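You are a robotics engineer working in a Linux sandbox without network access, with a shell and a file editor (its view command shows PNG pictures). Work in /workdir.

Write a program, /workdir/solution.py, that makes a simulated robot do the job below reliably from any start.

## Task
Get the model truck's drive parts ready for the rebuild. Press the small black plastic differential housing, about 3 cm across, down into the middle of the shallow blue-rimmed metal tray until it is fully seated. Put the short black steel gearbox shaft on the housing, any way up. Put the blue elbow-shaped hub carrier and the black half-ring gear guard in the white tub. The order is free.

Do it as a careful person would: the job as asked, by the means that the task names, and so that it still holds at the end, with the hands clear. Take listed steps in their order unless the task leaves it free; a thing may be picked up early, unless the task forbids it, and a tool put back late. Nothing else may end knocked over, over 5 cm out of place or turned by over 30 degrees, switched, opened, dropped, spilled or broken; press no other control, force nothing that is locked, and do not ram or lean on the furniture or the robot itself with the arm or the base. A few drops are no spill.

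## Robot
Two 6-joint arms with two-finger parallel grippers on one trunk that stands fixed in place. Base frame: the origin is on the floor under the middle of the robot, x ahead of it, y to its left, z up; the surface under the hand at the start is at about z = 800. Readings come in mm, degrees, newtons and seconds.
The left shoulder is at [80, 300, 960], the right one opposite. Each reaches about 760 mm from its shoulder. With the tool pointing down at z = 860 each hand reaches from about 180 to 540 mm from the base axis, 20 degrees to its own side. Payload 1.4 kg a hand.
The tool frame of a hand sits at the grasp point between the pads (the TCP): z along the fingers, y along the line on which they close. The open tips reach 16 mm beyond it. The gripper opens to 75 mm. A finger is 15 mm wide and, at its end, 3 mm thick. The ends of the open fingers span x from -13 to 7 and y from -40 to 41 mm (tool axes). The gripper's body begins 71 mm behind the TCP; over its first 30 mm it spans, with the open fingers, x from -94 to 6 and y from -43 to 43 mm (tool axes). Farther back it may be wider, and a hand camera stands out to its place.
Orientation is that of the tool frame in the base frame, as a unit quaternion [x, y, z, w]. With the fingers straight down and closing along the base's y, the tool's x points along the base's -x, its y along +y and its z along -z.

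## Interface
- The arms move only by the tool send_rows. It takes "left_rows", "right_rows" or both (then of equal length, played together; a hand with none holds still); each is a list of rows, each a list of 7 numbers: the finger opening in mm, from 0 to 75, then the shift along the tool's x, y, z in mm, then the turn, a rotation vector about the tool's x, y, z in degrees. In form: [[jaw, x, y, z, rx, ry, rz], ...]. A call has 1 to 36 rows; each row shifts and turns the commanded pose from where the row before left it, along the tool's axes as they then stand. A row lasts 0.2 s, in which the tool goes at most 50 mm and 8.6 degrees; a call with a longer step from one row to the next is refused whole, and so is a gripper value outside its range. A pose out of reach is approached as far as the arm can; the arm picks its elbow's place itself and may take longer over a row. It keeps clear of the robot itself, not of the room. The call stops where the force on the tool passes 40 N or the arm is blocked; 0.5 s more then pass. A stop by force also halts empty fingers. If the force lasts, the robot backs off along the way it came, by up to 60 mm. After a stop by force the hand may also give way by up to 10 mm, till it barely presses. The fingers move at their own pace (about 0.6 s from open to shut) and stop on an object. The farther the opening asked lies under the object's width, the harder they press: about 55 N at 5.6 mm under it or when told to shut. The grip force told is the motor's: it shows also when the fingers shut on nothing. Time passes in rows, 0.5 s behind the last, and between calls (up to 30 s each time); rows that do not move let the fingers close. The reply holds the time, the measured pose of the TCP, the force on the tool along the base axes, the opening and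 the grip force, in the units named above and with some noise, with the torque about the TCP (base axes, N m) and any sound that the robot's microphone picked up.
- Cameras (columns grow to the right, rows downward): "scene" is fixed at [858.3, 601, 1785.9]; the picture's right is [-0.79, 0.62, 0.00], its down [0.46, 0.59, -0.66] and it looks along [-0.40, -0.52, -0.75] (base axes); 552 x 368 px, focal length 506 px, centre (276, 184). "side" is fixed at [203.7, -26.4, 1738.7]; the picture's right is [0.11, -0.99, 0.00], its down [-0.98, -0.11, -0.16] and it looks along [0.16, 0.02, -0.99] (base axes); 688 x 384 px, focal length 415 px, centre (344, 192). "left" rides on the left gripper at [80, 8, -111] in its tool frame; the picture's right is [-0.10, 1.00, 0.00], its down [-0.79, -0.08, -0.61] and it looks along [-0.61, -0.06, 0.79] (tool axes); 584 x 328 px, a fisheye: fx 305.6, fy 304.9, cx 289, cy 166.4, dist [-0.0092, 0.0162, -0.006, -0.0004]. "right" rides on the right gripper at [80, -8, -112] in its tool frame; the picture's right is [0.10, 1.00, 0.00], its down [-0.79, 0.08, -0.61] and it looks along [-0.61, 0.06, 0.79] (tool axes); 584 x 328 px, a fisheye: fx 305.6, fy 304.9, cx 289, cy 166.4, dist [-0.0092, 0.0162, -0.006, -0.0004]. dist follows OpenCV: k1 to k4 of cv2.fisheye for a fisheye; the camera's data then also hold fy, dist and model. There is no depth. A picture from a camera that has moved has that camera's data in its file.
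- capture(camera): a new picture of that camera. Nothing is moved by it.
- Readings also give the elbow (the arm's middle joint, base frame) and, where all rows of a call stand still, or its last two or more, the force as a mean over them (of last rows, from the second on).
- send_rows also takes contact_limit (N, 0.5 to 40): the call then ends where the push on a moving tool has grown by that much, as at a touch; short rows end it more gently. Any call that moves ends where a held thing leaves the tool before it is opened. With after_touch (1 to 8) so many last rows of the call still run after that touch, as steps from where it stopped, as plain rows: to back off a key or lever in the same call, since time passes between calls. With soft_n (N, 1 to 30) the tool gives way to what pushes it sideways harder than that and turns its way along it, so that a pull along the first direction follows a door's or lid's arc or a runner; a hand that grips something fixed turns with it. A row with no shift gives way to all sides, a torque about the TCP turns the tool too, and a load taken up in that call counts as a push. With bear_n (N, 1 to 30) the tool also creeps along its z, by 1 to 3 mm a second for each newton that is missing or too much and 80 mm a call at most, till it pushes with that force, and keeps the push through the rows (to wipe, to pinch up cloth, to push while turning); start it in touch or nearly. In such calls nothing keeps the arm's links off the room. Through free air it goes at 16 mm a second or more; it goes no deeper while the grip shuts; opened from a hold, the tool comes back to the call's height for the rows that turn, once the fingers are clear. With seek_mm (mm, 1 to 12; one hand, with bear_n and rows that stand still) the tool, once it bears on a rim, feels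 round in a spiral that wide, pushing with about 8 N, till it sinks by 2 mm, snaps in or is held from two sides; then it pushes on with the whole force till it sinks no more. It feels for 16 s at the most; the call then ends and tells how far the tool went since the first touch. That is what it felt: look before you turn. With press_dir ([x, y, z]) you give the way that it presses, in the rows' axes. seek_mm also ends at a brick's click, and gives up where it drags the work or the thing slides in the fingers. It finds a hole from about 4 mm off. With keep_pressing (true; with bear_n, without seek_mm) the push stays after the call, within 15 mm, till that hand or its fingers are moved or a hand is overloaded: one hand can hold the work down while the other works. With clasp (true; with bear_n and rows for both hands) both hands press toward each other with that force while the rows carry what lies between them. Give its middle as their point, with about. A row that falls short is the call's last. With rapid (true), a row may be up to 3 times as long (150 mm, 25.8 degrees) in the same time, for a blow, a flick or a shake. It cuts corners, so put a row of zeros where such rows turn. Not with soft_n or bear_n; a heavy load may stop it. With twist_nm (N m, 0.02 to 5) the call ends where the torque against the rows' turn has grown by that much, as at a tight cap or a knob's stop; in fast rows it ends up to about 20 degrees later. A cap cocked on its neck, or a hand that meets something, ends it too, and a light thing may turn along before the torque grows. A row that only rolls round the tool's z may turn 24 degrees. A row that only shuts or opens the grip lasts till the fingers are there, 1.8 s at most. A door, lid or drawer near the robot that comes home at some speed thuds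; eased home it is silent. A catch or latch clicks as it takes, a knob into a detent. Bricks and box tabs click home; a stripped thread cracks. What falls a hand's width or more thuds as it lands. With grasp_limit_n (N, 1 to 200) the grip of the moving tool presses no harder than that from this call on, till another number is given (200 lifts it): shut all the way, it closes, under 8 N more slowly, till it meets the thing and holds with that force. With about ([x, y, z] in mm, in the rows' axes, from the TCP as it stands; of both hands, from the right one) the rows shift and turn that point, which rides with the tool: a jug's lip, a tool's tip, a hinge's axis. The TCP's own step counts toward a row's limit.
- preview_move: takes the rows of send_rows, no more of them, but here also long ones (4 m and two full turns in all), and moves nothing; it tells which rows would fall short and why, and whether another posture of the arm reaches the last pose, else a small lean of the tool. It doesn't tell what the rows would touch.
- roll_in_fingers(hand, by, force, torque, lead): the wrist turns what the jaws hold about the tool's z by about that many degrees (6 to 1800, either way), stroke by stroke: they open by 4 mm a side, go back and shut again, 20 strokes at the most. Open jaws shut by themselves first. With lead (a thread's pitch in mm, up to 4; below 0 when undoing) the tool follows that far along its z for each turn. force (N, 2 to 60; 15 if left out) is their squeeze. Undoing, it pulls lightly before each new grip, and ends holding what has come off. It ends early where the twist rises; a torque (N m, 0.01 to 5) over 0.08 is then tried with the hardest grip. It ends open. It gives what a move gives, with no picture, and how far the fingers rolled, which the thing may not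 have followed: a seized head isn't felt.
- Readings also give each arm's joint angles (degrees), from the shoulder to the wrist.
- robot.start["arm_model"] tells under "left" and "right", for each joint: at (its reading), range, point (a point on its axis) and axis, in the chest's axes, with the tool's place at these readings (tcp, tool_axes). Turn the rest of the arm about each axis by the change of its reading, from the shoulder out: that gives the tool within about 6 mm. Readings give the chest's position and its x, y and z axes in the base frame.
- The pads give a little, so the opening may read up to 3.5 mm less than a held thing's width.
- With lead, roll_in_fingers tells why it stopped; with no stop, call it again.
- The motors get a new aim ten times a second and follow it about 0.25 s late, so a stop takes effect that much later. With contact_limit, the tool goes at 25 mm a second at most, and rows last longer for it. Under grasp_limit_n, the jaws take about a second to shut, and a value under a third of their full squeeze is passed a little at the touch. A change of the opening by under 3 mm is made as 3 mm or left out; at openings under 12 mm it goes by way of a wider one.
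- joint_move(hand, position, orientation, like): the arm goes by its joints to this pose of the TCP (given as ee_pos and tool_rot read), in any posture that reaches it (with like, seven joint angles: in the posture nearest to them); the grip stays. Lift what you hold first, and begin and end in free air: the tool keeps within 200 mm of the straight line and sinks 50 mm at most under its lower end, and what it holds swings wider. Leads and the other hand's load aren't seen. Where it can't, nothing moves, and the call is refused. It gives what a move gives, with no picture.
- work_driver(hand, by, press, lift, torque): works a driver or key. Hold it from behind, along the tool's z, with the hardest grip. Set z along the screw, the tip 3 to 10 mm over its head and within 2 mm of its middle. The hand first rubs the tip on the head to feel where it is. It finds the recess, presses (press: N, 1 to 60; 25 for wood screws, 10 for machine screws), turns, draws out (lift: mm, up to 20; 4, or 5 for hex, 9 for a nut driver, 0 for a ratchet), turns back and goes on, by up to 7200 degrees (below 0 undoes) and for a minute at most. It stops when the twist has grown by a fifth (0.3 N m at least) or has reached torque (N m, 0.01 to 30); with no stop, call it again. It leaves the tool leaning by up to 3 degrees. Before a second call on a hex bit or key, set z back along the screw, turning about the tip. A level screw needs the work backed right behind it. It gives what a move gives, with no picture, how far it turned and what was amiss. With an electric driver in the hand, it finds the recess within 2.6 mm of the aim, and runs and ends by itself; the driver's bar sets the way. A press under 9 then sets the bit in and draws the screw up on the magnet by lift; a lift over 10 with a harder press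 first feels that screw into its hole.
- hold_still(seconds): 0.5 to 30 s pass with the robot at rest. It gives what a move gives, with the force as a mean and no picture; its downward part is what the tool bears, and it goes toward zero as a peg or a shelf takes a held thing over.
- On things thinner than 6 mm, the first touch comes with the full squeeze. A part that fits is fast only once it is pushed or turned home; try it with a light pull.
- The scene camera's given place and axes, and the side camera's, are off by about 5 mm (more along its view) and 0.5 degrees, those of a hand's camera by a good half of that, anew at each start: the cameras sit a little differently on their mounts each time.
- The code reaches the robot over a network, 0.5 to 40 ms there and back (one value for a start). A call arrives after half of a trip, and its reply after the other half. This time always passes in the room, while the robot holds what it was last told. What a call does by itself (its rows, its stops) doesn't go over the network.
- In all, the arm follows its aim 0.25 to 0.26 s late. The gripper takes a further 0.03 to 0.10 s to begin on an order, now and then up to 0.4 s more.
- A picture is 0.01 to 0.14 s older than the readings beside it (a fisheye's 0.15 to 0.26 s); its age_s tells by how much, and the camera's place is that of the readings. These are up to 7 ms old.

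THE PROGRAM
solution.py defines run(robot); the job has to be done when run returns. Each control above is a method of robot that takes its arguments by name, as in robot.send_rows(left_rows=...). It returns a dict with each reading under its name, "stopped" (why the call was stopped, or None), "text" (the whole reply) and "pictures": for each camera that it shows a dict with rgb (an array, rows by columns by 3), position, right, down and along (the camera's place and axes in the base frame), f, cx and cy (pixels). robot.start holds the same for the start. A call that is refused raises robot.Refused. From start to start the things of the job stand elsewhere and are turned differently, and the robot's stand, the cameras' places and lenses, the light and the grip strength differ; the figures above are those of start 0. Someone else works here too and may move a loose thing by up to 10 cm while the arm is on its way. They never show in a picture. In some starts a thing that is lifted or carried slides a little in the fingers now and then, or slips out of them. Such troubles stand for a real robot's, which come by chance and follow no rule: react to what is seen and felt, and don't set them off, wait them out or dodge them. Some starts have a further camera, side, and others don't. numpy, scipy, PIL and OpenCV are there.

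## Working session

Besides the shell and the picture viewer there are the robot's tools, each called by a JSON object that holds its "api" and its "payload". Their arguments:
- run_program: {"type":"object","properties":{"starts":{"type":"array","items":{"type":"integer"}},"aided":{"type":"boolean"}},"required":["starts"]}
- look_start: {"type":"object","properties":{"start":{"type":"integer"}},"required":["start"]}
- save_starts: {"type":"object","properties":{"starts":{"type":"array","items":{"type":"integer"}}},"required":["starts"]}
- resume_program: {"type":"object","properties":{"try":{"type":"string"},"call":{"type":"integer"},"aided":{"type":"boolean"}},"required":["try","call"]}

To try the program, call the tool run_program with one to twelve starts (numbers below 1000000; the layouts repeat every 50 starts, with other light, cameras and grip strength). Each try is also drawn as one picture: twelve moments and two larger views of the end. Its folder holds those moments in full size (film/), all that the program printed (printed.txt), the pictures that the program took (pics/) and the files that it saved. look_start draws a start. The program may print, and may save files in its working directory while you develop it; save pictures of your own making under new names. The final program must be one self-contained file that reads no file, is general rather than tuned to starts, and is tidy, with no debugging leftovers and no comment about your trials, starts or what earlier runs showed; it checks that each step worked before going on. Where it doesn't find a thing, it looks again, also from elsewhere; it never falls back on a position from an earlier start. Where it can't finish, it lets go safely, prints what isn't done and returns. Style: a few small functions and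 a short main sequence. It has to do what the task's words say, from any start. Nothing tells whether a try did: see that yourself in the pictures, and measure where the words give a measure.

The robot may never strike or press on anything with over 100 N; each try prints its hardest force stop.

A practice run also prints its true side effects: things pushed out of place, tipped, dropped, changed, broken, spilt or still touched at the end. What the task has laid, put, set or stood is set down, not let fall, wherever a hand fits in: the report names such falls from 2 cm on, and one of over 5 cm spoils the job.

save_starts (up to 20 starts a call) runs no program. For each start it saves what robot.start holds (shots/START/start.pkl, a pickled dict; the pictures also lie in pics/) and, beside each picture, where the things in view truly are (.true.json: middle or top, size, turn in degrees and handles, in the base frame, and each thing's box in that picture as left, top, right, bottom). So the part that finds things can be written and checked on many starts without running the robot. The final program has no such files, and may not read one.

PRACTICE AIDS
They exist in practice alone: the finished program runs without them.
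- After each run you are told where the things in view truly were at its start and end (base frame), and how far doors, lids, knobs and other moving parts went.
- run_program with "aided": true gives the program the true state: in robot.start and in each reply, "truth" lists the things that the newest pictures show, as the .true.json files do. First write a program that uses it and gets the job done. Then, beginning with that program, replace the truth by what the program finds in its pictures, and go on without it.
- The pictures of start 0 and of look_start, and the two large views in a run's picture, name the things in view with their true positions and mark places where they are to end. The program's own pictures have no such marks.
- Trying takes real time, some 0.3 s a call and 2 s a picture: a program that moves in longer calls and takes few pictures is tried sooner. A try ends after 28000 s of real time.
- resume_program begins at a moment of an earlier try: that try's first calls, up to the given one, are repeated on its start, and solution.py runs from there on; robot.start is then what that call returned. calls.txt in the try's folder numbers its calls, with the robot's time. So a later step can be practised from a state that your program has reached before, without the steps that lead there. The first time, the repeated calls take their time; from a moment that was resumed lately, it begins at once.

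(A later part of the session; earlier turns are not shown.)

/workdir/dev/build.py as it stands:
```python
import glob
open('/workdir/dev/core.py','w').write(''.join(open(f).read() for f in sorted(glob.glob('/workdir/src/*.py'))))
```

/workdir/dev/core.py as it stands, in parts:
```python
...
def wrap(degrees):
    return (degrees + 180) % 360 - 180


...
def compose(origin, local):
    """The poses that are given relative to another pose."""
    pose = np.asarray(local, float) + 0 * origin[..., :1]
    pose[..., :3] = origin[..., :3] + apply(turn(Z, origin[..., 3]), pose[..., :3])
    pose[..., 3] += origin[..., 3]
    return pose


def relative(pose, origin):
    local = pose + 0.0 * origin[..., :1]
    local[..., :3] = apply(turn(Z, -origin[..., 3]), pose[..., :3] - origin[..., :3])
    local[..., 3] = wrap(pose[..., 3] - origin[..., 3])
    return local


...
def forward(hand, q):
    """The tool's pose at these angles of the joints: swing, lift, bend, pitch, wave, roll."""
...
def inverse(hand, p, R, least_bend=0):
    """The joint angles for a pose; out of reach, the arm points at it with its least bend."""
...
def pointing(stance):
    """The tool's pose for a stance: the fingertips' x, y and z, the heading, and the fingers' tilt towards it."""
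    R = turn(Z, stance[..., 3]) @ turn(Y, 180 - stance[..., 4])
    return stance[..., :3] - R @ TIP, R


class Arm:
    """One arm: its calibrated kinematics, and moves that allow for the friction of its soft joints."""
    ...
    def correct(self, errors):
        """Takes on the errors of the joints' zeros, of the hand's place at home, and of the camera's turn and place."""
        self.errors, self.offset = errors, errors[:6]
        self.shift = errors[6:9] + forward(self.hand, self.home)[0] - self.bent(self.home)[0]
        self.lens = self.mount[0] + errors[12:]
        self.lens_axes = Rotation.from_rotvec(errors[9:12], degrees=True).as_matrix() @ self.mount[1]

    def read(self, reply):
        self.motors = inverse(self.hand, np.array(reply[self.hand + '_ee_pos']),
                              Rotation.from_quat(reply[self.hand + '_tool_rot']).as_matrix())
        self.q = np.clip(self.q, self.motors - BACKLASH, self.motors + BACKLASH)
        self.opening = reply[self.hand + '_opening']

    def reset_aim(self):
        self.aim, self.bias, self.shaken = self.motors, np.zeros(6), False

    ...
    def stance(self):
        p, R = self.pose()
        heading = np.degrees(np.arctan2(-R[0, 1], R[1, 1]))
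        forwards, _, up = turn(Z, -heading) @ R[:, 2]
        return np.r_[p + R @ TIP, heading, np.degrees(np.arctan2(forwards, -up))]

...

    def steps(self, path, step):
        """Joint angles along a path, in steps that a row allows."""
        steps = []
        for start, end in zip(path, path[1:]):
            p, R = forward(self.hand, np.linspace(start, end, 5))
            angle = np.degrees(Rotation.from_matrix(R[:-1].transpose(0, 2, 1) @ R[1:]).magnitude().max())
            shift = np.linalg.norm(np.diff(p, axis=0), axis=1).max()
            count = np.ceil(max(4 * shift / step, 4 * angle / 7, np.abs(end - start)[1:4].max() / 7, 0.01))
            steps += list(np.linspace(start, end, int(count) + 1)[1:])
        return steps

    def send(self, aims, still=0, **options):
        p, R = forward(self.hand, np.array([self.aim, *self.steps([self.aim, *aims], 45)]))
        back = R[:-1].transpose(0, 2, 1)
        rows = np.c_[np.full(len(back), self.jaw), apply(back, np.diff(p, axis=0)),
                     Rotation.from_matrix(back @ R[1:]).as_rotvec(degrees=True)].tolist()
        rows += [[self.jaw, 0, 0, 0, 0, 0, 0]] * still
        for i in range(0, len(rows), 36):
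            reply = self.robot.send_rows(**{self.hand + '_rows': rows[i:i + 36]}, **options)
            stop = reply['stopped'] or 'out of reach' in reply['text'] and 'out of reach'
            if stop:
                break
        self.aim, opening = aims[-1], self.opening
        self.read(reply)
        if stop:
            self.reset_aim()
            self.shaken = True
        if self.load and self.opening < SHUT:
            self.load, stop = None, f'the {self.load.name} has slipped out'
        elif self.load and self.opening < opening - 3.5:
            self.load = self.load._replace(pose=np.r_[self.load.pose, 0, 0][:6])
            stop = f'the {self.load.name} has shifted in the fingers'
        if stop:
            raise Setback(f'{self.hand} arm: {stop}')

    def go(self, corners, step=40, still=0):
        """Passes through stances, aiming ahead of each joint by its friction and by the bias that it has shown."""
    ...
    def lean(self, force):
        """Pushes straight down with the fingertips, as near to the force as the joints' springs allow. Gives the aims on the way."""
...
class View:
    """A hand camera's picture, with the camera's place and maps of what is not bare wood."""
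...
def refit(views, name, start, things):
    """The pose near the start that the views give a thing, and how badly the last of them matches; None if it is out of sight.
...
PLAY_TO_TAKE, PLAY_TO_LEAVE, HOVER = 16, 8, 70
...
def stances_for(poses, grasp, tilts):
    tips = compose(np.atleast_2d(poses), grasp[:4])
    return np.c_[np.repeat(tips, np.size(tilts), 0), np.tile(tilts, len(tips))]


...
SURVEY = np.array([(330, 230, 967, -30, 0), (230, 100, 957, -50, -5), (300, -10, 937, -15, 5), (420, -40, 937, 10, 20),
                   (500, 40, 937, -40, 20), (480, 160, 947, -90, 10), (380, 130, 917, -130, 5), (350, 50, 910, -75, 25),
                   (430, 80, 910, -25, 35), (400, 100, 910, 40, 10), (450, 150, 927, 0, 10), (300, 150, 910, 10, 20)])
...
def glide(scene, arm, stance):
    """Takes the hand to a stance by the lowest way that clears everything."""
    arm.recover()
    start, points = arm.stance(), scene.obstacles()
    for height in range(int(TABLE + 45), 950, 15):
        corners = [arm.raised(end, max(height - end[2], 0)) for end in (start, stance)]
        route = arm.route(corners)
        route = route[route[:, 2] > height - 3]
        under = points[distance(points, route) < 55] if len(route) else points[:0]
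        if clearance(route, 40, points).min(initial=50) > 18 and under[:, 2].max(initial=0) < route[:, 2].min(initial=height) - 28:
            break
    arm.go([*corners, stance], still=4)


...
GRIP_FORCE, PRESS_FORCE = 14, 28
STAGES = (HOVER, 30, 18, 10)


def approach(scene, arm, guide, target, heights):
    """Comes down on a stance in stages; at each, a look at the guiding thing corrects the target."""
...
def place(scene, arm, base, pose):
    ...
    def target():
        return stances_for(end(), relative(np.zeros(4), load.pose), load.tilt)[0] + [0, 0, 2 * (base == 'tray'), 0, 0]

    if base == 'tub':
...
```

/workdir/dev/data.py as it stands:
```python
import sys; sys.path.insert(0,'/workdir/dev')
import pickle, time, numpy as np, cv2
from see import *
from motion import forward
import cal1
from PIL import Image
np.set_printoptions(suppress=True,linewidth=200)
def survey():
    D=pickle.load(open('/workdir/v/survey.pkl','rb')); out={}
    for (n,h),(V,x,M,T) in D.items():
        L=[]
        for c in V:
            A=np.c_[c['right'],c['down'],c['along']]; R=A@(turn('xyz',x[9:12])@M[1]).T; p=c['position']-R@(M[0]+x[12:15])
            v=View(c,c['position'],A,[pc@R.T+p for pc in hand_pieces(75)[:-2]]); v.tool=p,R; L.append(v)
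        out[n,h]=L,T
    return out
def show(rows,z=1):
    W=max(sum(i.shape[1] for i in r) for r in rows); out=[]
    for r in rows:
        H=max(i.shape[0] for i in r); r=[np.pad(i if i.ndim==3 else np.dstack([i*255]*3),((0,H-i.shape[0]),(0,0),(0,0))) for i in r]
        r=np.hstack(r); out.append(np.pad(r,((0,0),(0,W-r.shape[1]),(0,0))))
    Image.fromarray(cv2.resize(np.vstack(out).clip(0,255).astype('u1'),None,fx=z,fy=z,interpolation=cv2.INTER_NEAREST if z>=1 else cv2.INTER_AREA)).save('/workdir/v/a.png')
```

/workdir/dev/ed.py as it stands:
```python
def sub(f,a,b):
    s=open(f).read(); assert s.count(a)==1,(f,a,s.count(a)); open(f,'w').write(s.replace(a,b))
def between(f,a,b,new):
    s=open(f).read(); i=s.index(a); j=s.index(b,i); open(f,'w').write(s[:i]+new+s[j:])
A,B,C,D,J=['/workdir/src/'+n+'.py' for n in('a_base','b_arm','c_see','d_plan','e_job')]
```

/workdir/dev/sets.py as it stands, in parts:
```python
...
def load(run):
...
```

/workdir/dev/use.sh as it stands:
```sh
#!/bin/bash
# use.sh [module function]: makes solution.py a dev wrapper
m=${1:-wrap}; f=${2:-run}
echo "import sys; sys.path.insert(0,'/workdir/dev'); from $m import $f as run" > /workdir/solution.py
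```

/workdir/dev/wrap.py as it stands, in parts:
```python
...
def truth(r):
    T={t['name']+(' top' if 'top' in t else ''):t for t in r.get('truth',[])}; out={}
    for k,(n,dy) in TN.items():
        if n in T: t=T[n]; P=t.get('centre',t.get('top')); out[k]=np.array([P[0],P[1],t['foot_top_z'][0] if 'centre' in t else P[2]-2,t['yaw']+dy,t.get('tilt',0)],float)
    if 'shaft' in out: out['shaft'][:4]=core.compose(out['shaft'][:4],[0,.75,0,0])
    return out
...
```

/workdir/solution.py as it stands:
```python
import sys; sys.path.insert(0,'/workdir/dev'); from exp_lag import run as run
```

{"api": "resume_program", "payload": {"try": "046_start25", "call": 106, "aided": true}}

```text
start 25: the program crashed; ended at 291 s after 32 calls; force stops 0; side effects: hub carrier was dropped, not set down; blue hub carrier was let fall 13 cm into its place; picture: runs/048_start25/film.png
truly, at the start (base frame, mm): differential housing middle [352.0, 171.0, 806.0], turned 137.0 degrees; blue parts tray top [615.0, 69.0, 802.0], turned 102.0 degrees; gearbox shaft middle [403.0, 101.0, 805.0], turned 76.0 degrees; blue hub carrier middle [358.0, -42.0, 808.0], turned 56.0 degrees; screw tub middle [571.0, -91.0, 834.0], turned -109.0 degrees; gear guard middle [621.0, 195.0, 810.0], turned 175.0 degrees; swollen battery pack middle [575.0, -250.0, 815.0], turned -85.0 degrees; wire offcut middle [580.0, 315.0, 804.0], turned -90.0 degrees; front right wheel hub middle [567.0, 459.0, 854.0], turned to 0.0 degrees (shut 0.0, open 360.0); outer pack socket middle [626.0, 358.0, 806.0], turned -16.0 degrees; black battery lead middle [643.0, 436.0, 852.0]; red battery lead middle [649.0, 434.0, 853.0]; slanted shim middle [675.0, 410.0, 804.0], turned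 -108.0 degrees; wide wedge shim middle [681.0, 393.0, 804.0], turned -90.0 degrees; open tin of tip tinner middle [695.0, -265.0, 805.0], turned -90.0 degrees; wire offcut middle [562.0, 561.0, 804.0], turned -90.0 degrees
truly, at the end (base frame, mm): differential housing middle [352.0, 171.0, 806.0], turned 137.0 degrees; blue parts tray top [615.0, 69.0, 802.0], turned 102.0 degrees; gearbox shaft middle [403.0, 101.0, 805.0], turned 76.0 degrees; blue hub carrier middle [374.0, -50.0, 815.0], turned 149.0 degrees; screw tub middle [571.0, -91.0, 834.0], turned -109.0 degrees; gear guard middle [564.0, -77.0, 814.0], turned 99.0 degrees; swollen battery pack middle [575.0, -250.0, 815.0], turned -85.0 degrees; hex key middle [685.0, -110.0, 802.0], turned -80.0 degrees; steering wheel middle [741.0, -125.0, 952.0], turned to -0.0 degrees (shut -35.0, open 35.0); open tin of tip tinner middle [695.0, -265.0, 805.0], turned -90.0 degrees; transmitter power switch middle [780.0, -121.0, 989.0], slid to 0.0 (shut 0.0, open 8.0); front right wheel hub middle [567.0, 459.0, 854.0], turned to 0.0 degrees (shut 0.0, open 360.0); radio transmitter middle [780.0, -154.0, 916.0], turned -90.0 degrees; throttle trigger middle [780.0, -126.0, 900.0], slid to -0.0 (shut 0.0, open 12.0); blue parts tray middle [613.0, 66.0, 806.0], turned 122.0 degrees; clip-on transmitter battery middle [780.0, -129.0, 838.0], turned -90.0 degrees
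truly, parts that move: front right wheel hub turns from 0 (shut) to 360 (open) degrees: 0 at the start, 0 to 0 on the way, 0 at the end; steering wheel turns from -35 (shut) to 35 (open) degrees: -0 at the start, -0 to -0 on the way, -0 at the end; throttle trigger slides from 0 (shut) to 12 (open) mm: -0 at the start, -0 to -0 on the way, -0 at the end; transmitter power switch slides from 0 (shut) to 8 (open) mm: 0 at the start, 0 to 0 on the way, 0 at the end
Traceback (most recent call last):
  File "/workdir/dev/exp_lag.py", line 10, in run
    arm.go(np.array(s,float),still=4); P=[]
    ~~~~~~^^^^^^^^^^^^^^^^^^^^^^^^^^^
  File "/workdir/dev/core.py", line 337, in go
    self.send(aims[1:], still)
    ~~~~~~~~~^^^^^^^^^^^^^^^^^
  File "/workdir/dev/core.py", line 326, in send
    raise Setback(f'{self.hand} arm: {stop}')
core.Setback: right arm: stopped in row 17 (right hand): the held thing left the tool; the commanded pose is now the measured one
```

```bash
cd /workdir; cat runs/048*/trace.txt runs/048*/printed.txt
```

```text
[22. 34. 21. 88. -2. -0.] [-0.  -0.1]
[21. 60. 69. 60. -2.  1.] [ 0. -0.]
[22. 30. 16. 91. -2. -0.] [  2.2 -27.5]
[ 41.  75.  91.  54. -10.  17.] [-0.  0.]
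[22. 31. 16. 90. -2. -0.] [  1.1 -19.8]
[ 17.  77.  77.  93.  -2. -14.] [-0.  0.]
[48. 75. 78. 96. -2. -3.] [-0.  0.]
[49. 55. 51. 93. -5. 33.] [ 0. -0.]
[ 44.  31.  10. 101. -18.  52.] [ 0. -0.]
[ 30.  29.   3.  99.   2. -10.] [-0.  -0.2]
Traceback (most recent call last):
  File "/workdir/dev/exp_lag.py", line 10, in run
    arm.go(np.array(s,float),still=4); P=[]
    ~~~~~~^^^^^^^^^^^^^^^^^^^^^^^^^^^
  File "/workdir/dev/core.py", line 337, in go
    self.send(aims[1:], still)
    ~~~~~~~~~^^^^^^^^^^^^^^^^^
  File "/workdir/dev/core.py", line 326, in send
    raise Setback(f'{self.hand} arm: {stop}')
core.Setback: right arm: stopped in row 17 (right hand): the held thing left the tool; the commanded pose is now the measured one
```

```bash
cd /workdir; cat > dev/exp_lag.py <<'E'
import pickle,time,numpy as np,cv2,sys,core
from core import *
def run(robot):
    sys.stdout=open('trace.txt','w',buffering=1); core.TRACE=lambda *a:None
    L=pickle.load(open('/workdir/runs/046_start25/log.pkl','rb'))
    class R: start=L[0][2]; send_rows=robot.send_rows; capture=robot.capture
    arm=Arm(R,'right'); arm.correct([k['errors'] for n,k,_ in L if n=='note' and k['kind']=='cal'][-1][1]); arm.read(robot.start); arm.reset_aim(); arm.jaw=0.
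    arm.go(arm.stance()+[0,0,60,0,0])
    for still,hold in ((0,0),(4,0),(12,0),(0,1)):
        arm.go(np.array((480,-140,905,19,25.)),still=1); arm.go(np.array((530,-109,908,22,18.)),still=still); P=[]
        if hold: robot.hold_still(seconds=.5)
        for i in range(7):
            P.append(robot.capture(camera='right')['pictures']['right']); time.sleep(.1 if i<5 else 1)
        g=[p['rgb'][:110,60:520].mean(2).astype('f4') for p in P]
        print(still,hold,arm.q.round(1),arm.aim.round(1)); print('  px',[round(cv2.phaseCorrelate(g[-1],a)[0][1]) for a in g]); print('  deg',[round(float(np.degrees(np.linalg.norm(np.array(p['along'])-P[-1]['along']))),2) for p in P])
E
```

```text
(no output)
```

{"api": "resume_program", "payload": {"try": "046_start25", "call": 106, "aided": true}}

```text
start 25: the program crashed; ended at 248 s after 11 calls; force stops 0; side effects: hub carrier was dropped, not set down; blue hub carrier was let fall 7 cm into its place; picture: runs/049_start25/film.png
truly, at the start (base frame, mm): differential housing middle [352.0, 171.0, 806.0], turned 137.0 degrees; blue parts tray top [615.0, 69.0, 802.0], turned 102.0 degrees; gearbox shaft middle [403.0, 101.0, 805.0], turned 76.0 degrees; blue hub carrier middle [358.0, -42.0, 808.0], turned 56.0 degrees; screw tub middle [571.0, -91.0, 834.0], turned -109.0 degrees; gear guard middle [621.0, 195.0, 810.0], turned 175.0 degrees; swollen battery pack middle [575.0, -250.0, 815.0], turned -85.0 degrees; wire offcut middle [580.0, 315.0, 804.0], turned -90.0 degrees; front right wheel hub middle [567.0, 459.0, 854.0], turned to 0.0 degrees (shut 0.0, open 360.0); outer pack socket middle [626.0, 358.0, 806.0], turned -16.0 degrees; black battery lead middle [643.0,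 436.0, 852.0]; red battery lead middle [649.0, 434.0, 853.0]; slanted shim middle [675.0, 410.0, 804.0], turned -108.0 degrees; wide wedge shim middle [681.0, 393.0, 804.0], turned -90.0 degrees; open tin of tip tinner middle [695.0, -265.0, 805.0], turned -90.0 degrees; wire offcut middle [562.0, 561.0, 804.0], turned -90.0 degrees
truly, at the end (base frame, mm): differential housing middle [352.0, 171.0, 806.0], turned 137.0 degrees; blue parts tray top [615.0, 69.0, 802.0], turned 102.0 degrees; gearbox shaft middle [403.0, 101.0, 805.0], turned 76.0 degrees; blue hub carrier middle [548.0, -160.0, 814.0], turned 97.0 degrees; screw tub middle [571.0, -91.0, 834.0], turned -109.0 degrees; gear guard middle [564.0, -76.0, 813.0], turned 99.0 degrees; swollen battery pack middle [575.0, -250.0, 815.0], turned -85.0 degrees; hex key middle [685.0, -110.0, 802.0], turned -80.0 degrees; steering wheel middle [741.0, -125.0, 952.0], turned to -0.0 degrees (shut -35.0, open 35.0); blue parts tray middle [613.0, 66.0, 806.0], turned 122.0 degrees; open tin of tip tinner middle [695.0, -265.0, 805.0], turned -90.0 degrees; throttle trigger middle [780.0, -126.0, 900.0], slid to -0.0 (shut 0.0, open 12.0); radio transmitter middle [780.0, -154.0, 916.0], turned -90.0 degrees; clip-on transmitter battery middle [780.0, -129.0, 838.0], turned -90.0 degrees; front right wheel hub middle [567.0, 459.0, 854.0], turned to 0.0 degrees (shut 0.0, open 360.0); transmitter power switch middle [780.0, -121.0, 989.0], slid to 0.0 (shut 0.0, open 8.0)
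truly, parts that move: front right wheel hub turns from 0 (shut) to 360 (open) degrees: 0 at the start, 0 to 0 on the way, 0 at the end; steering wheel turns from -35 (shut) to 35 (open) degrees: -0 at the start, -0 to -0 on the way, -0 at the end; throttle trigger slides from 0 (shut) to 12 (open) mm: -0 at the start, -0 to -0 on the way, -0 at the end; transmitter power switch slides from 0 (shut) to 8 (open) mm: 0 at the start, 0 to 0 on the way, 0 at the end
Traceback (most recent call last):
  File "/workdir/dev/exp_lag.py", line 10, in run
    arm.go(np.array((480,-140,905,19,25.)),still=1); arm.go(np.array((530,-109,908,22,18.)),still=still); P=[]
    ~~~~~~^^^^^^^^^^^^^^^^^^^^^^^^^^^^^^^^^^^^^^^^^
  File "/workdir/dev/core.py", line 337, in go
    self.send(aims[1:], still)
    ~~~~~~~~~^^^^^^^^^^^^^^^^^
  File "/workdir/dev/core.py", line 326, in send
    raise Setback(f'{self.hand} arm: {stop}')
core.Setback: right arm: stopped in row 6 (right hand): the held thing left the tool; the commanded pose is now the measured one
```

```bash
cd /workdir; cat runs/049*/trace.txt runs/049*/printed.txt
```

```text
0 0 [22.  30.6 15.7 92.  -1.4 -0.6] [22.3 31.7 19.5 89.2 -1.6 -0.7]
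  px [-40, 0, 0, -45, -46, -40, 0]
  deg [0.13, 0.58, 0.21, 0.37, 0.38, 0.37, 0.0]
Traceback (most recent call last):
  File "/workdir/dev/exp_lag.py", line 10, in run
    arm.go(np.array((480,-140,905,19,25.)),still=1); arm.go(np.array((530,-109,908,22,18.)),still=still); P=[]
    ~~~~~~^^^^^^^^^^^^^^^^^^^^^^^^^^^^^^^^^^^^^^^^^
  File "/workdir/dev/core.py", line 337, in go
    self.send(aims[1:], still)
    ~~~~~~~~~^^^^^^^^^^^^^^^^^
  File "/workdir/dev/core.py", line 326, in send
    raise Setback(f'{self.hand} arm: {stop}')
core.Setback: right arm: stopped in row 6 (right hand): the held thing left the tool; the commanded pose is now the measured one
```

```bash
cd /workdir; ls runs/049_start25/pics/*.png; python - <<'E'
import glob,cv2,numpy as np
f=sorted(glob.glob('runs/049_start25/pics/*right.png'))[-7:]
ims=[cv2.imread(x)[:220,60:460] for x in f]; ims+= [0*ims[0]]*2
cv2.imwrite('v/a.png',np.vstack([np.hstack(ims[i:i+3]) for i in (0,3,6)]))
E
```

```text
runs/049_start25/pics/137_right.png
runs/049_start25/pics/138_right.png
runs/049_start25/pics/139_right.png
runs/049_start25/pics/140_right.png
runs/049_start25/pics/141_right.png
runs/049_start25/pics/142_right.png
runs/049_start25/pics/143_right.png
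```

View /workdir/v/a.png

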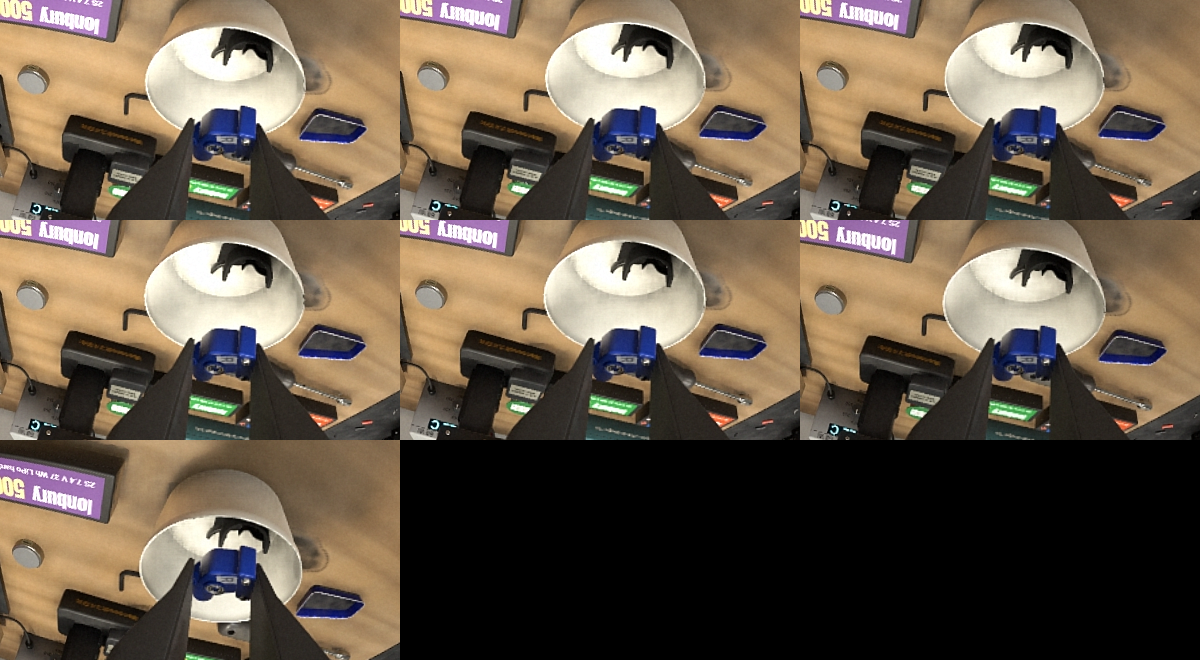

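```bash
cd /workdir/dev; python - <<'E'
from rep import *
L=pickle.load(open('/workdir/runs/046_start25/log.pkl','rb')); r=R(); r.start=L[0][2]; a=Arm(r,'right'); a.correct([k['errors'] for n,k,_ in L if n=='note' and k['kind']=='cal'][-1][1]); c=0
for n,k,rep in L[1:]:
    if n=='note': continue
    c+=1
    if n=='send_rows' and 'right_rows' in k: a.read(rep)
    if 106<=c<=130:
        T=truth(rep).get('carrier'); 
        if T is not None and n=='capture': print(c,a.q,relative(T[:4],a.stance()[:4]),T[4],a.stance()[4].round(1))
        if n=='send_rows' and c in(108,114,120): print('   ',rep['right_force'],rep['right_ft_torque'],rep['right_elbow'])
E
```

```text
107 [ 37.4  72.3 107.1  26.5   8.6 -15.7] [ 2.1 -0.1 -7.   3.3] 0.0 34.1
    [6.6, 2.3, 2.1] [0.05, 0.03, 0.01] [281.0, -209.9, 1106.9]
109 [22.3 34.  22.8 87.4 -1.6 -0.6] [ 5.6 -0.6 -7.1  3.6] 12.0 17.7
111 [18.7 54.7 61.1 70.7 -1.9 -0.2] [  3.   -0.6 -12.5   3.6] 13.0 17.0
113 [25.8 48.1 47.2 76.5 -1.3 -0.8] [  3.5  -0.2 -12.3   2.8] 12.0 18.5
    [6.5, 3.3, 2.8] [-0.02, 0.07, 0.01] [283.0, -210.1, 1106.0]
115 [22.1 33.4 20.9 88.3 -2.1 -0.3] [ 3.6 -1.9 -8.2  3.1] 12.0 18.2
117 [18.5 55.1 62.  70.7 -1.6 -0.6] [ -1.1   0.1 -16.3   3.4] 15.0 16.5
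119 [25.4 47.7 46.4 76.6 -1.4 -0.8] [  2.6  -0.1 -11.1   3.1] 12.0 18.8
    [7.4, 3.6, 2.5] [-0.01, 0.09, 0.04] [282.9, -209.8, 1106.1]
121 [22.  33.6 21.6 87.7 -1.9 -0.5] [  1.5  -1.  -10.5   3. ] 12.0 18.3
123 [18.4 54.3 60.1 70.8 -1.4 -0.3] [ -0.7  -0.5 -15.4   3.7] 14.0 17.5
125 [25.3 47.5 45.9 77.1 -1.5 -0.7] [  3.1  -0.7 -11.3   3.4] 12.0 18.5
127 [22.  51.8 55.2 65.3 -1.7 -0.5] [ 2.7 -0.8 -8.1  3. ] 5.0 25.3
130 [ 25.4  36.8  32.3  71.1 -22.5  33.6] [ 3.7 -2.8 -8.1  2.8] 7.0 33.7
```

```bash
cd /workdir; cat > dev/exp_lag.py <<'E'
import pickle,time,numpy as np,cv2,sys,core,wrap
from core import *
def run(robot):
    sys.stdout=open('trace.txt','w',buffering=1); core.TRACE=lambda *a:None
    L=pickle.load(open('/workdir/runs/046_start25/log.pkl','rb'))
    class R: start=L[0][2]; send_rows=robot.send_rows; capture=robot.capture
    arm=Arm(R,'right'); arm.correct([k['errors'] for n,k,_ in L if n=='note' and k['kind']=='cal'][-1][1]); arm.read(robot.start); arm.reset_aim(); arm.jaw=0.
    arm.go(arm.stance()+[0,0,60,0,0])
    for still in (0,):
        arm.go(np.array((480,-140,905,19,25.)),still=1); arm.go(np.array((530,-109,908,22,18.)),still=still); P=[]
        for i in range(9):
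            r=robot.capture(camera='right'); p=r['pictures']['right']; time.sleep(.1 if i<3 else .2)
            v=View(arm,p); T=wrap.truth(r); t=refit([v],'tray',T['tray'][:4]-[0,0,0,0],{})[0]
            blue=v.maps['blue'][60:200,330:460]; yy=(blue*np.arange(140)[:,None]).sum()/blue.sum()
            print(r['taken'],p['age_s'],np.round(p['position'],1),np.round(p['along'],3),T['carrier'],'tray row %.1f'%yy)
        r=robot.hold_still(seconds=.5); print(r['t'],r['right_joint angles'])
E
```

```text
(no output)
```

{"api": "resume_program", "payload": {"try": "046_start25", "call": 106, "aided": true}}

```text
start 25: the program crashed; ended at 243 s after 4 calls; force stops 0; side effects: hub carrier is still touched; picture: runs/050_start25/film.png
truly, at the start (base frame, mm): differential housing middle [352.0, 171.0, 806.0], turned 137.0 degrees; blue parts tray top [615.0, 69.0, 802.0], turned 102.0 degrees; gearbox shaft middle [403.0, 101.0, 805.0], turned 76.0 degrees; blue hub carrier middle [358.0, -42.0, 808.0], turned 56.0 degrees; screw tub middle [571.0, -91.0, 834.0], turned -109.0 degrees; gear guard middle [621.0, 195.0, 810.0], turned 175.0 degrees; swollen battery pack middle [575.0, -250.0, 815.0], turned -85.0 degrees; wire offcut middle [580.0, 315.0, 804.0], turned -90.0 degrees; front right wheel hub middle [567.0, 459.0, 854.0], turned to 0.0 degrees (shut 0.0, open 360.0); outer pack socket middle [626.0, 358.0, 806.0], turned -16.0 degrees; black battery lead middle [643.0, 436.0, 852.0]; red battery lead middle [649.0, 434.0, 853.0]; slanted shim middle [675.0, 410.0, 804.0], turned -108.0 degrees; wide wedge shim middle [681.0, 393.0, 804.0], turned -90.0 degrees; open tin of tip tinner middle [695.0, -265.0, 805.0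], turned -90.0 degrees; wire offcut middle [562.0, 561.0, 804.0], turned -90.0 degrees
truly, at the end (base frame, mm): differential housing middle [352.0, 171.0, 806.0], turned 137.0 degrees; blue parts tray top [615.0, 69.0, 802.0], turned 102.0 degrees; gearbox shaft middle [403.0, 101.0, 805.0], turned 76.0 degrees; blue hub carrier middle [547.0, -103.0, 926.0], turned 24.0 degrees; screw tub middle [571.0, -91.0, 834.0], turned -109.0 degrees; gear guard middle [564.0, -77.0, 814.0], turned 99.0 degrees; swollen battery pack middle [575.0, -250.0, 815.0], turned -85.0 degrees; hex key middle [685.0, -110.0, 802.0], turned -80.0 degrees; steering wheel middle [741.0, -125.0, 952.0], turned to -0.0 degrees (shut -35.0, open 35.0); blue parts tray middle [613.0, 66.0, 806.0], turned 122.0 degrees; throttle trigger middle [780.0, -126.0, 900.0], slid to -0.0 (shut 0.0, open 12.0); transmitter power switch middle [780.0, -121.0, 989.0], slid to 0.0 (shut 0.0, open 8.0); radio transmitter middle [780.0, -154.0, 916.0], turned -90.0 degrees; open tin of tip tinner middle [695.0, -265.0, 805.0], turned -90.0 degrees; clip-on transmitter battery middle [780.0, -129.0, 838.0], turned -90.0 degrees; nut driver middle [700.0, 80.0, 815.0], turned 86.0 degrees
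truly, parts that move: front right wheel hub turns from 0 (shut) to 360 (open) degrees: 0 at the start, 0 to 0 on the way, 0 at the end; steering wheel turns from -35 (shut) to 35 (open) degrees: -0 at the start, -0 to -0 on the way, -0 at the end; throttle trigger slides from 0 (shut) to 12 (open) mm: -0 at the start, -0 to -0 on the way, -0 at the end; transmitter power switch slides from 0 (shut) to 8 (open) mm: 0 at the start, 0 to 0 on the way, 0 at the end
Traceback (most recent call last):
  File "/workdir/dev/exp_lag.py", line 13, in run
    v=View(arm,p); T=wrap.truth(r); t=refit([v],'tray',T['tray'][:4]-[0,0,0,0],{})[0]
                     ^^^^^^^^^^
AttributeError: 'function' object has no attribute 'truth'
```

```bash
cd /workdir; cat runs/050*/trace.txt runs/050*/printed.txt; tail -12 runs/050*/calls.txt | cut -c1-60
```

```text
Traceback (most recent call last):
  File "/workdir/dev/exp_lag.py", line 13, in run
    v=View(arm,p); T=wrap.truth(r); t=refit([v],'tray',T['tray'][:4]-[0,0,0,0],{})[0]
                     ^^^^^^^^^^
AttributeError: 'function' object has no attribute 'truth'
99 225.6 s send_rows
100 225.6 s capture
101 228.8 s send_rows
102 228.8 s capture
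103 230.0 s send_rows
104 232.9 s send_rows
105 235.2 s send_rows
106 236.7 s send_rows
107 237.9 s send_rows
108 240.4 s send_rows
109 242.9 s send_rows
110 242.9 s capture
```

```bash
cd /workdir; sed -i 's/^from core import \*/from core import *\nfrom wrap import truth/; s/T=wrap.truth(r); t=refit.*$/T=truth(r)/' dev/exp_lag.py; sed -i 's/import pickle,time,numpy as np,cv2,sys,core,wrap/import pickle,time,numpy as np,cv2,sys,core/; s/    for still in (0,):/    np.set_printoptions(precision=3)\n    for still in (0,):/' dev/exp_lag.py
```

```text
(no output)
```

{"api": "resume_program", "payload": {"try": "046_start25", "call": 106, "aided": true}}

```text
start 25: the program ran to its end; ended at 246 s after 13 calls; force stops 0; side effects: hub carrier is still touched; picture: runs/051_start25/film.png
truly, at the start (base frame, mm): differential housing middle [352.0, 171.0, 806.0], turned 137.0 degrees; blue parts tray top [615.0, 69.0, 802.0], turned 102.0 degrees; gearbox shaft middle [403.0, 101.0, 805.0], turned 76.0 degrees; blue hub carrier middle [358.0, -42.0, 808.0], turned 56.0 degrees; screw tub middle [571.0, -91.0, 834.0], turned -109.0 degrees; gear guard middle [621.0, 195.0, 810.0], turned 175.0 degrees; swollen battery pack middle [575.0, -250.0, 815.0], turned -85.0 degrees; wire offcut middle [580.0, 315.0, 804.0], turned -90.0 degrees; front right wheel hub middle [567.0, 459.0, 854.0], turned to 0.0 degrees (shut 0.0, open 360.0); outer pack socket middle [626.0, 358.0, 806.0], turned -16.0 degrees; black battery lead middle [643.0, 436.0, 852.0]; red battery lead middle [649.0, 434.0, 853.0]; slanted shim middle [675.0, 410.0, 804.0], turned -108.0 degrees; wide wedge shim middle [681.0, 393.0, 804.0], turned -90.0 degrees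; open tin of tip tinner middle [695.0, -265.0, 805.0], turned -90.0 degrees; wire offcut middle [562.0, 561.0, 804.0], turned -90.0 degrees
truly, at the end (base frame, mm): differential housing middle [352.0, 171.0, 806.0], turned 137.0 degrees; blue parts tray top [615.0, 69.0, 802.0], turned 102.0 degrees; gearbox shaft middle [403.0, 101.0, 805.0], turned 76.0 degrees; blue hub carrier middle [527.0, -111.0, 900.0], turned 25.0 degrees; screw tub middle [571.0, -91.0, 834.0], turned -109.0 degrees; gear guard middle [564.0, -77.0, 814.0], turned 99.0 degrees; swollen battery pack middle [575.0, -250.0, 815.0], turned -85.0 degrees; hex key middle [685.0, -110.0, 802.0], turned -80.0 degrees; steering wheel middle [741.0, -125.0, 952.0], turned to -0.0 degrees (shut -35.0, open 35.0); blue parts tray middle [613.0, 66.0, 806.0], turned 122.0 degrees; open tin of tip tinner middle [695.0, -265.0, 805.0], turned -90.0 degrees; throttle trigger middle [780.0, -126.0, 900.0], slid to -0.0 (shut 0.0, open 12.0); radio transmitter middle [780.0, -154.0, 916.0], turned -90.0 degrees; clip-on transmitter battery middle [780.0, -129.0, 838.0], turned -90.0 degrees; transmitter power switch middle [780.0, -121.0, 989.0], slid to 0.0 (shut 0.0, open 8.0); nut driver middle [700.0, 80.0, 815.0], turned 86.0 degrees
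truly, parts that move: front right wheel hub turns from 0 (shut) to 360 (open) degrees: 0 at the start, 0 to 0 on the way, 0 at the end; steering wheel turns from -35 (shut) to 35 (open) degrees: -0 at the start, -0 to -0 on the way, -0 at the end; throttle trigger slides from 0 (shut) to 12 (open) mm: -0 at the start, -0 to -0 on the way, -0 at the end; transmitter power switch slides from 0 (shut) to 8 (open) mm: 0 at the start, 0 to 0 on the way, 0 at the end
```

```bash
cd /workdir; cat runs/051*/trace.txt runs/051*/printed.txt; tail -12 runs/051*/calls.txt | cut -c1-60
```

```text
 0.255 [ 434.1 -159.6 1003.9] [ 0.693  0.328 -0.642] [ 541. -106.  915.   25.   13.] tray row 77.6
 0.225 [ 435.3 -159.  1002.2] [ 0.696  0.329 -0.638] [ 542. -105.  911.   25.   13.] tray row 76.8
 0.242 [ 435.9 -158.7 1001.6] [ 0.698  0.33  -0.635] [ 540. -106.  907.   25.   14.] tray row 75.4
 0.249 [ 436.  -158.6 1001.5] [ 0.699  0.33  -0.634] [ 538. -107.  902.   25.   14.] tray row 79.0
 0.243 [ 436.1 -158.6 1001.4] [ 0.7    0.331 -0.634] [ 532. -109.  894.   25.   16.] tray row 90.2
 0.25 [ 435.9 -158.8 1001. ] [ 0.697  0.33  -0.636] [ 528. -111.  887.   25.   17.] tray row 100.4
 0.243 [ 435.6 -158.9 1000.3] [ 0.695  0.329 -0.639] [ 527. -111.  886.   25.   17.] tray row 112.2
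 0.227 [ 435.6 -158.9 1000.3] [ 0.695  0.329 -0.639] [ 527. -111.  886.   25.   17.] tray row 113.2
 0.234 [ 435.6 -158.9 1000.3] [ 0.695  0.329 -0.639] [ 527. -111.  886.   25.   17.] tray row 113.4
245.7 [22.1, 60.2, 0.0, 29.3, 77.8, 91.6, -0.4]
108 240.4 s send_rows
109 242.7 s send_rows
110 242.7 s capture
111 242.9 s capture
112 243.0 s capture
113 243.2 s capture
114 243.4 s capture
115 243.7 s capture
116 243.9 s capture
117 244.2 s capture
118 244.4 s capture
119 245.7 s hold_still
```

```bash
cd /workdir; python - <<'E'
import sys; sys.path.insert(0,'dev')
from ed import *
between(B,"    def steps(self","    def send(",'''    def steps(self, path, step):
        """Joint angles along a path, in steps that a row allows; shorter near full stretch, where the links trail the motors."""
        steps = []
        for start, end in zip(path, path[1:]):
            p, R = forward(self.hand, np.linspace(start, end, 5))
            angle = np.degrees(Rotation.from_matrix(R[:-1].transpose(0, 2, 1) @ R[1:]).magnitude().max())
            stretch = np.ptp(1 / np.sin(np.radians(np.clip([start[2], end[2]], 14, 90))))
            count = np.ceil(max(4 * np.linalg.norm(np.diff(p, axis=0), axis=1).max() / step, 4 * angle / 7, 6 * stretch, 1))
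            steps += list(np.linspace(start, end, int(count) + 1)[1:])
        return steps

''')
sub(J,"stance], still=4)","stance], still=3)")
E
python dev/build.py; cat > dev/exp_lag.py <<'E'
import pickle,time,numpy as np,cv2,sys,core
from core import *
def run(robot):
    sys.stdout=open('trace.txt','w',buffering=1); core.TRACE=lambda *a:None
    L=pickle.load(open('/workdir/runs/046_start25/log.pkl','rb'))
    class R: start=L[0][2]; send_rows=robot.send_rows; capture=robot.capture
    arm=Arm(R,'right'); arm.correct([k['errors'] for n,k,_ in L if n=='note' and k['kind']=='cal'][-1][1]); arm.read(robot.start); arm.reset_aim(); arm.jaw=75.
    for s in [(480,-140,905,19,25),(530,-109,908,22,18),(480,-140,905,19,25),(526.6,-107.6,904,22,18),(350,-50,905,22,25),(530,-109,908,22,18),(330,-230,967,30,0),(230,-100,957,50,-5),(300,10,937,15,5),(420,40,937,-10,20),(500,-40,937,40,20),(480,-160,947,90,10),(380,-130,917,130,5)]:
        arm.go(np.array(s,float),still=3); P=[]
        for i in range(2):
            P.append(robot.capture(camera='right')['pictures']['right']); time.sleep(2)
        g=[cv2.cvtColor(p['rgb'],cv2.COLOR_RGB2GRAY) for p in P]; pts=cv2.goodFeaturesToTrack(g[0][:130],60,.02,8)
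        new=cv2.calcOpticalFlowPyrLK(g[0],g[1],pts,None,maxLevel=4)[0]
        print(arm.q.round(),np.median((new-pts)[:,0],0).round(1))
E
```

```text
(no output)
```

{"api": "resume_program", "payload": {"try": "046_start25", "call": 137, "aided": true}}

```text
start 25: the program ran to its end; ended at 399 s after 39 calls; force stops 0; side effects: none; picture: runs/052_start25/film.png
truly, at the start (base frame, mm): differential housing middle [352.0, 171.0, 806.0], turned 137.0 degrees; blue parts tray top [615.0, 69.0, 802.0], turned 102.0 degrees; gearbox shaft middle [403.0, 101.0, 805.0], turned 76.0 degrees; blue hub carrier middle [358.0, -42.0, 808.0], turned 56.0 degrees; screw tub middle [571.0, -91.0, 834.0], turned -109.0 degrees; gear guard middle [621.0, 195.0, 810.0], turned 175.0 degrees; swollen battery pack middle [575.0, -250.0, 815.0], turned -85.0 degrees; wire offcut middle [580.0, 315.0, 804.0], turned -90.0 degrees; front right wheel hub middle [567.0, 459.0, 854.0], turned to 0.0 degrees (shut 0.0, open 360.0); outer pack socket middle [626.0, 358.0, 806.0], turned -16.0 degrees; black battery lead middle [643.0, 436.0, 852.0]; red battery lead middle [649.0, 434.0, 853.0]; slanted shim middle [675.0, 410.0, 804.0], turned -108.0 degrees; wide wedge shim middle [681.0, 393.0, 804.0], turned -90.0 degrees; open tin of tip tinner middle [695.0, -265.0, 805.0], turned -90.0 degrees; wire offcut middle [562.0, 561.0, 804.0], turned -90.0 degrees
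truly, at the end (base frame, mm): differential housing middle [352.0, 171.0, 806.0], turned 137.0 degrees; blue parts tray top [615.0, 69.0, 802.0], turned 102.0 degrees; gearbox shaft middle [403.0, 101.0, 805.0], turned 76.0 degrees; blue hub carrier middle [598.0, -92.0, 819.0], turned -15.0 degrees; screw tub middle [571.0, -91.0, 834.0], turned -109.0 degrees; gear guard middle [563.0, -77.0, 813.0], turned 97.0 degrees; swollen battery pack middle [575.0, -250.0, 815.0], turned -85.0 degrees; front right wheel hub middle [567.0, 459.0, 854.0], turned to 0.0 degrees (shut 0.0, open 360.0); hex key middle [685.0, -110.0, 802.0], turned -80.0 degrees; wire offcut middle [580.0, 315.0, 804.0], turned -90.0 degrees; blue parts tray middle [613.0, 66.0, 806.0], turned 122.0 degrees; outer pack socket middle [626.0, 358.0, 806.0], turned -16.0 degrees; black battery lead middle [643.0, 436.0, 852.0]; steering wheel middle [741.0, -125.0, 952.0], turned to -0.0 degrees (shut -35.0, open 35.0); open tin of tip tinner middle [695.0, -265.0, 805.0], turned -90.0 degrees; red battery lead middle [649.0, 434.0, 853.0]
truly, parts that move: front right wheel hub turns from 0 (shut) to 360 (open) degrees: 0 at the start, 0 to 0 on the way, 0 at the end; steering wheel turns from -35 (shut) to 35 (open) degrees: -0 at the start, -0 to -0 on the way, -0 at the end; throttle trigger slides from 0 (shut) to 12 (open) mm: -0 at the start, -0 to -0 on the way, -0 at the end; transmitter power switch slides from 0 (shut) to 8 (open) mm: 0 at the start, 0 to 0 on the way, 0 at the end
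```

```bash
cd /workdir; cat runs/052*/trace.txt runs/052*/printed.txt
```

```text
[21. 60. 69. 60. -2.  1.] [0.1 0.1]
[22. 32. 19. 90. -2. -0.] [-0.2  0.3]
[21. 60. 69. 60. -2.  1.] [0.1 0. ]
[22. 35. 24. 87. -2. -0.] [-0.2  0.2]
[ 41.  74.  89.  55. -10.  17.] [-0.   0.1]
[22. 33. 19. 90. -2. -0.] [0.1 0.1]
[ 17.  75.  75.  94.  -2. -14.] [0.  0.1]
[48. 74. 77. 97. -2. -2.] [-0.  -0.1]
[49. 55. 52. 93. -4. 33.] [-0.1 -0.2]
[ 44.  31.  10. 102. -18.  52.] [0.3 0.1]
[ 30.  32.  12.  94.   1. -10.] [ 0.5 -1.4]
[ 20.  43.  30. 101.   8. -70.] [ 0.2 -0.1]
[ 32.  67.  75.  87.   3. -98.] [-0.1 -0.1]
```

```bash
cd /workdir; python - <<'E'
import sys; sys.path.insert(0,'dev')
from ed import *
sub(J,"""        return stances_for(end(), relative(np.zeros(4), load.pose), load.tilt)[0] + [0, 0, 2 * (base == 'tray'), 0, 0]
""","""        stance = stances_for(end(), relative(np.zeros(4), load.pose), load.tilt)[0]
        return np.r_[compose(stance[:4], BEFORE_PRESS), load.tilt] if base == 'tray' else stance
""")
sub(J,"""STAGES = (HOVER, 30, 18, 10)
""","""STAGES = (HOVER, 30, 18, 10)
# The press takes the housing down, and a little the way that the fingers lean.
BEFORE_PRESS = np.array([-1.6, 0, 2, 0])
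""")
E
python dev/build.py; dev/use.sh; cd dev; python - <<'E'
from core import *
print(inverse('left',*pointing(SURVEY.astype(float))).round())
E
```

```text
[[-17.  79.  78.  90.  -0.  13.]
 [-50.  77.  80.  92.   0.   0.]
 [-50.  58.  56.  88.   3. -35.]
 [-45.  38.  22.  94.  16. -53.]
 [-30.  39.  24.  85.  -3.   9.]
 [-20.  48.  37.  98.  -9.  70.]
 [-33.  70.  78.  83.  -5.  97.]
 [-38.  76.  89.  57. -15.  35.]
 [-32.  76.  93.  39.   4.  -6.]
 [-28.  62.  68.  81.   9. -68.]
 [-20.  56.  55.  82.   3. -20.]
 [-35.  93. 106.  62.  14. -43.]]
```

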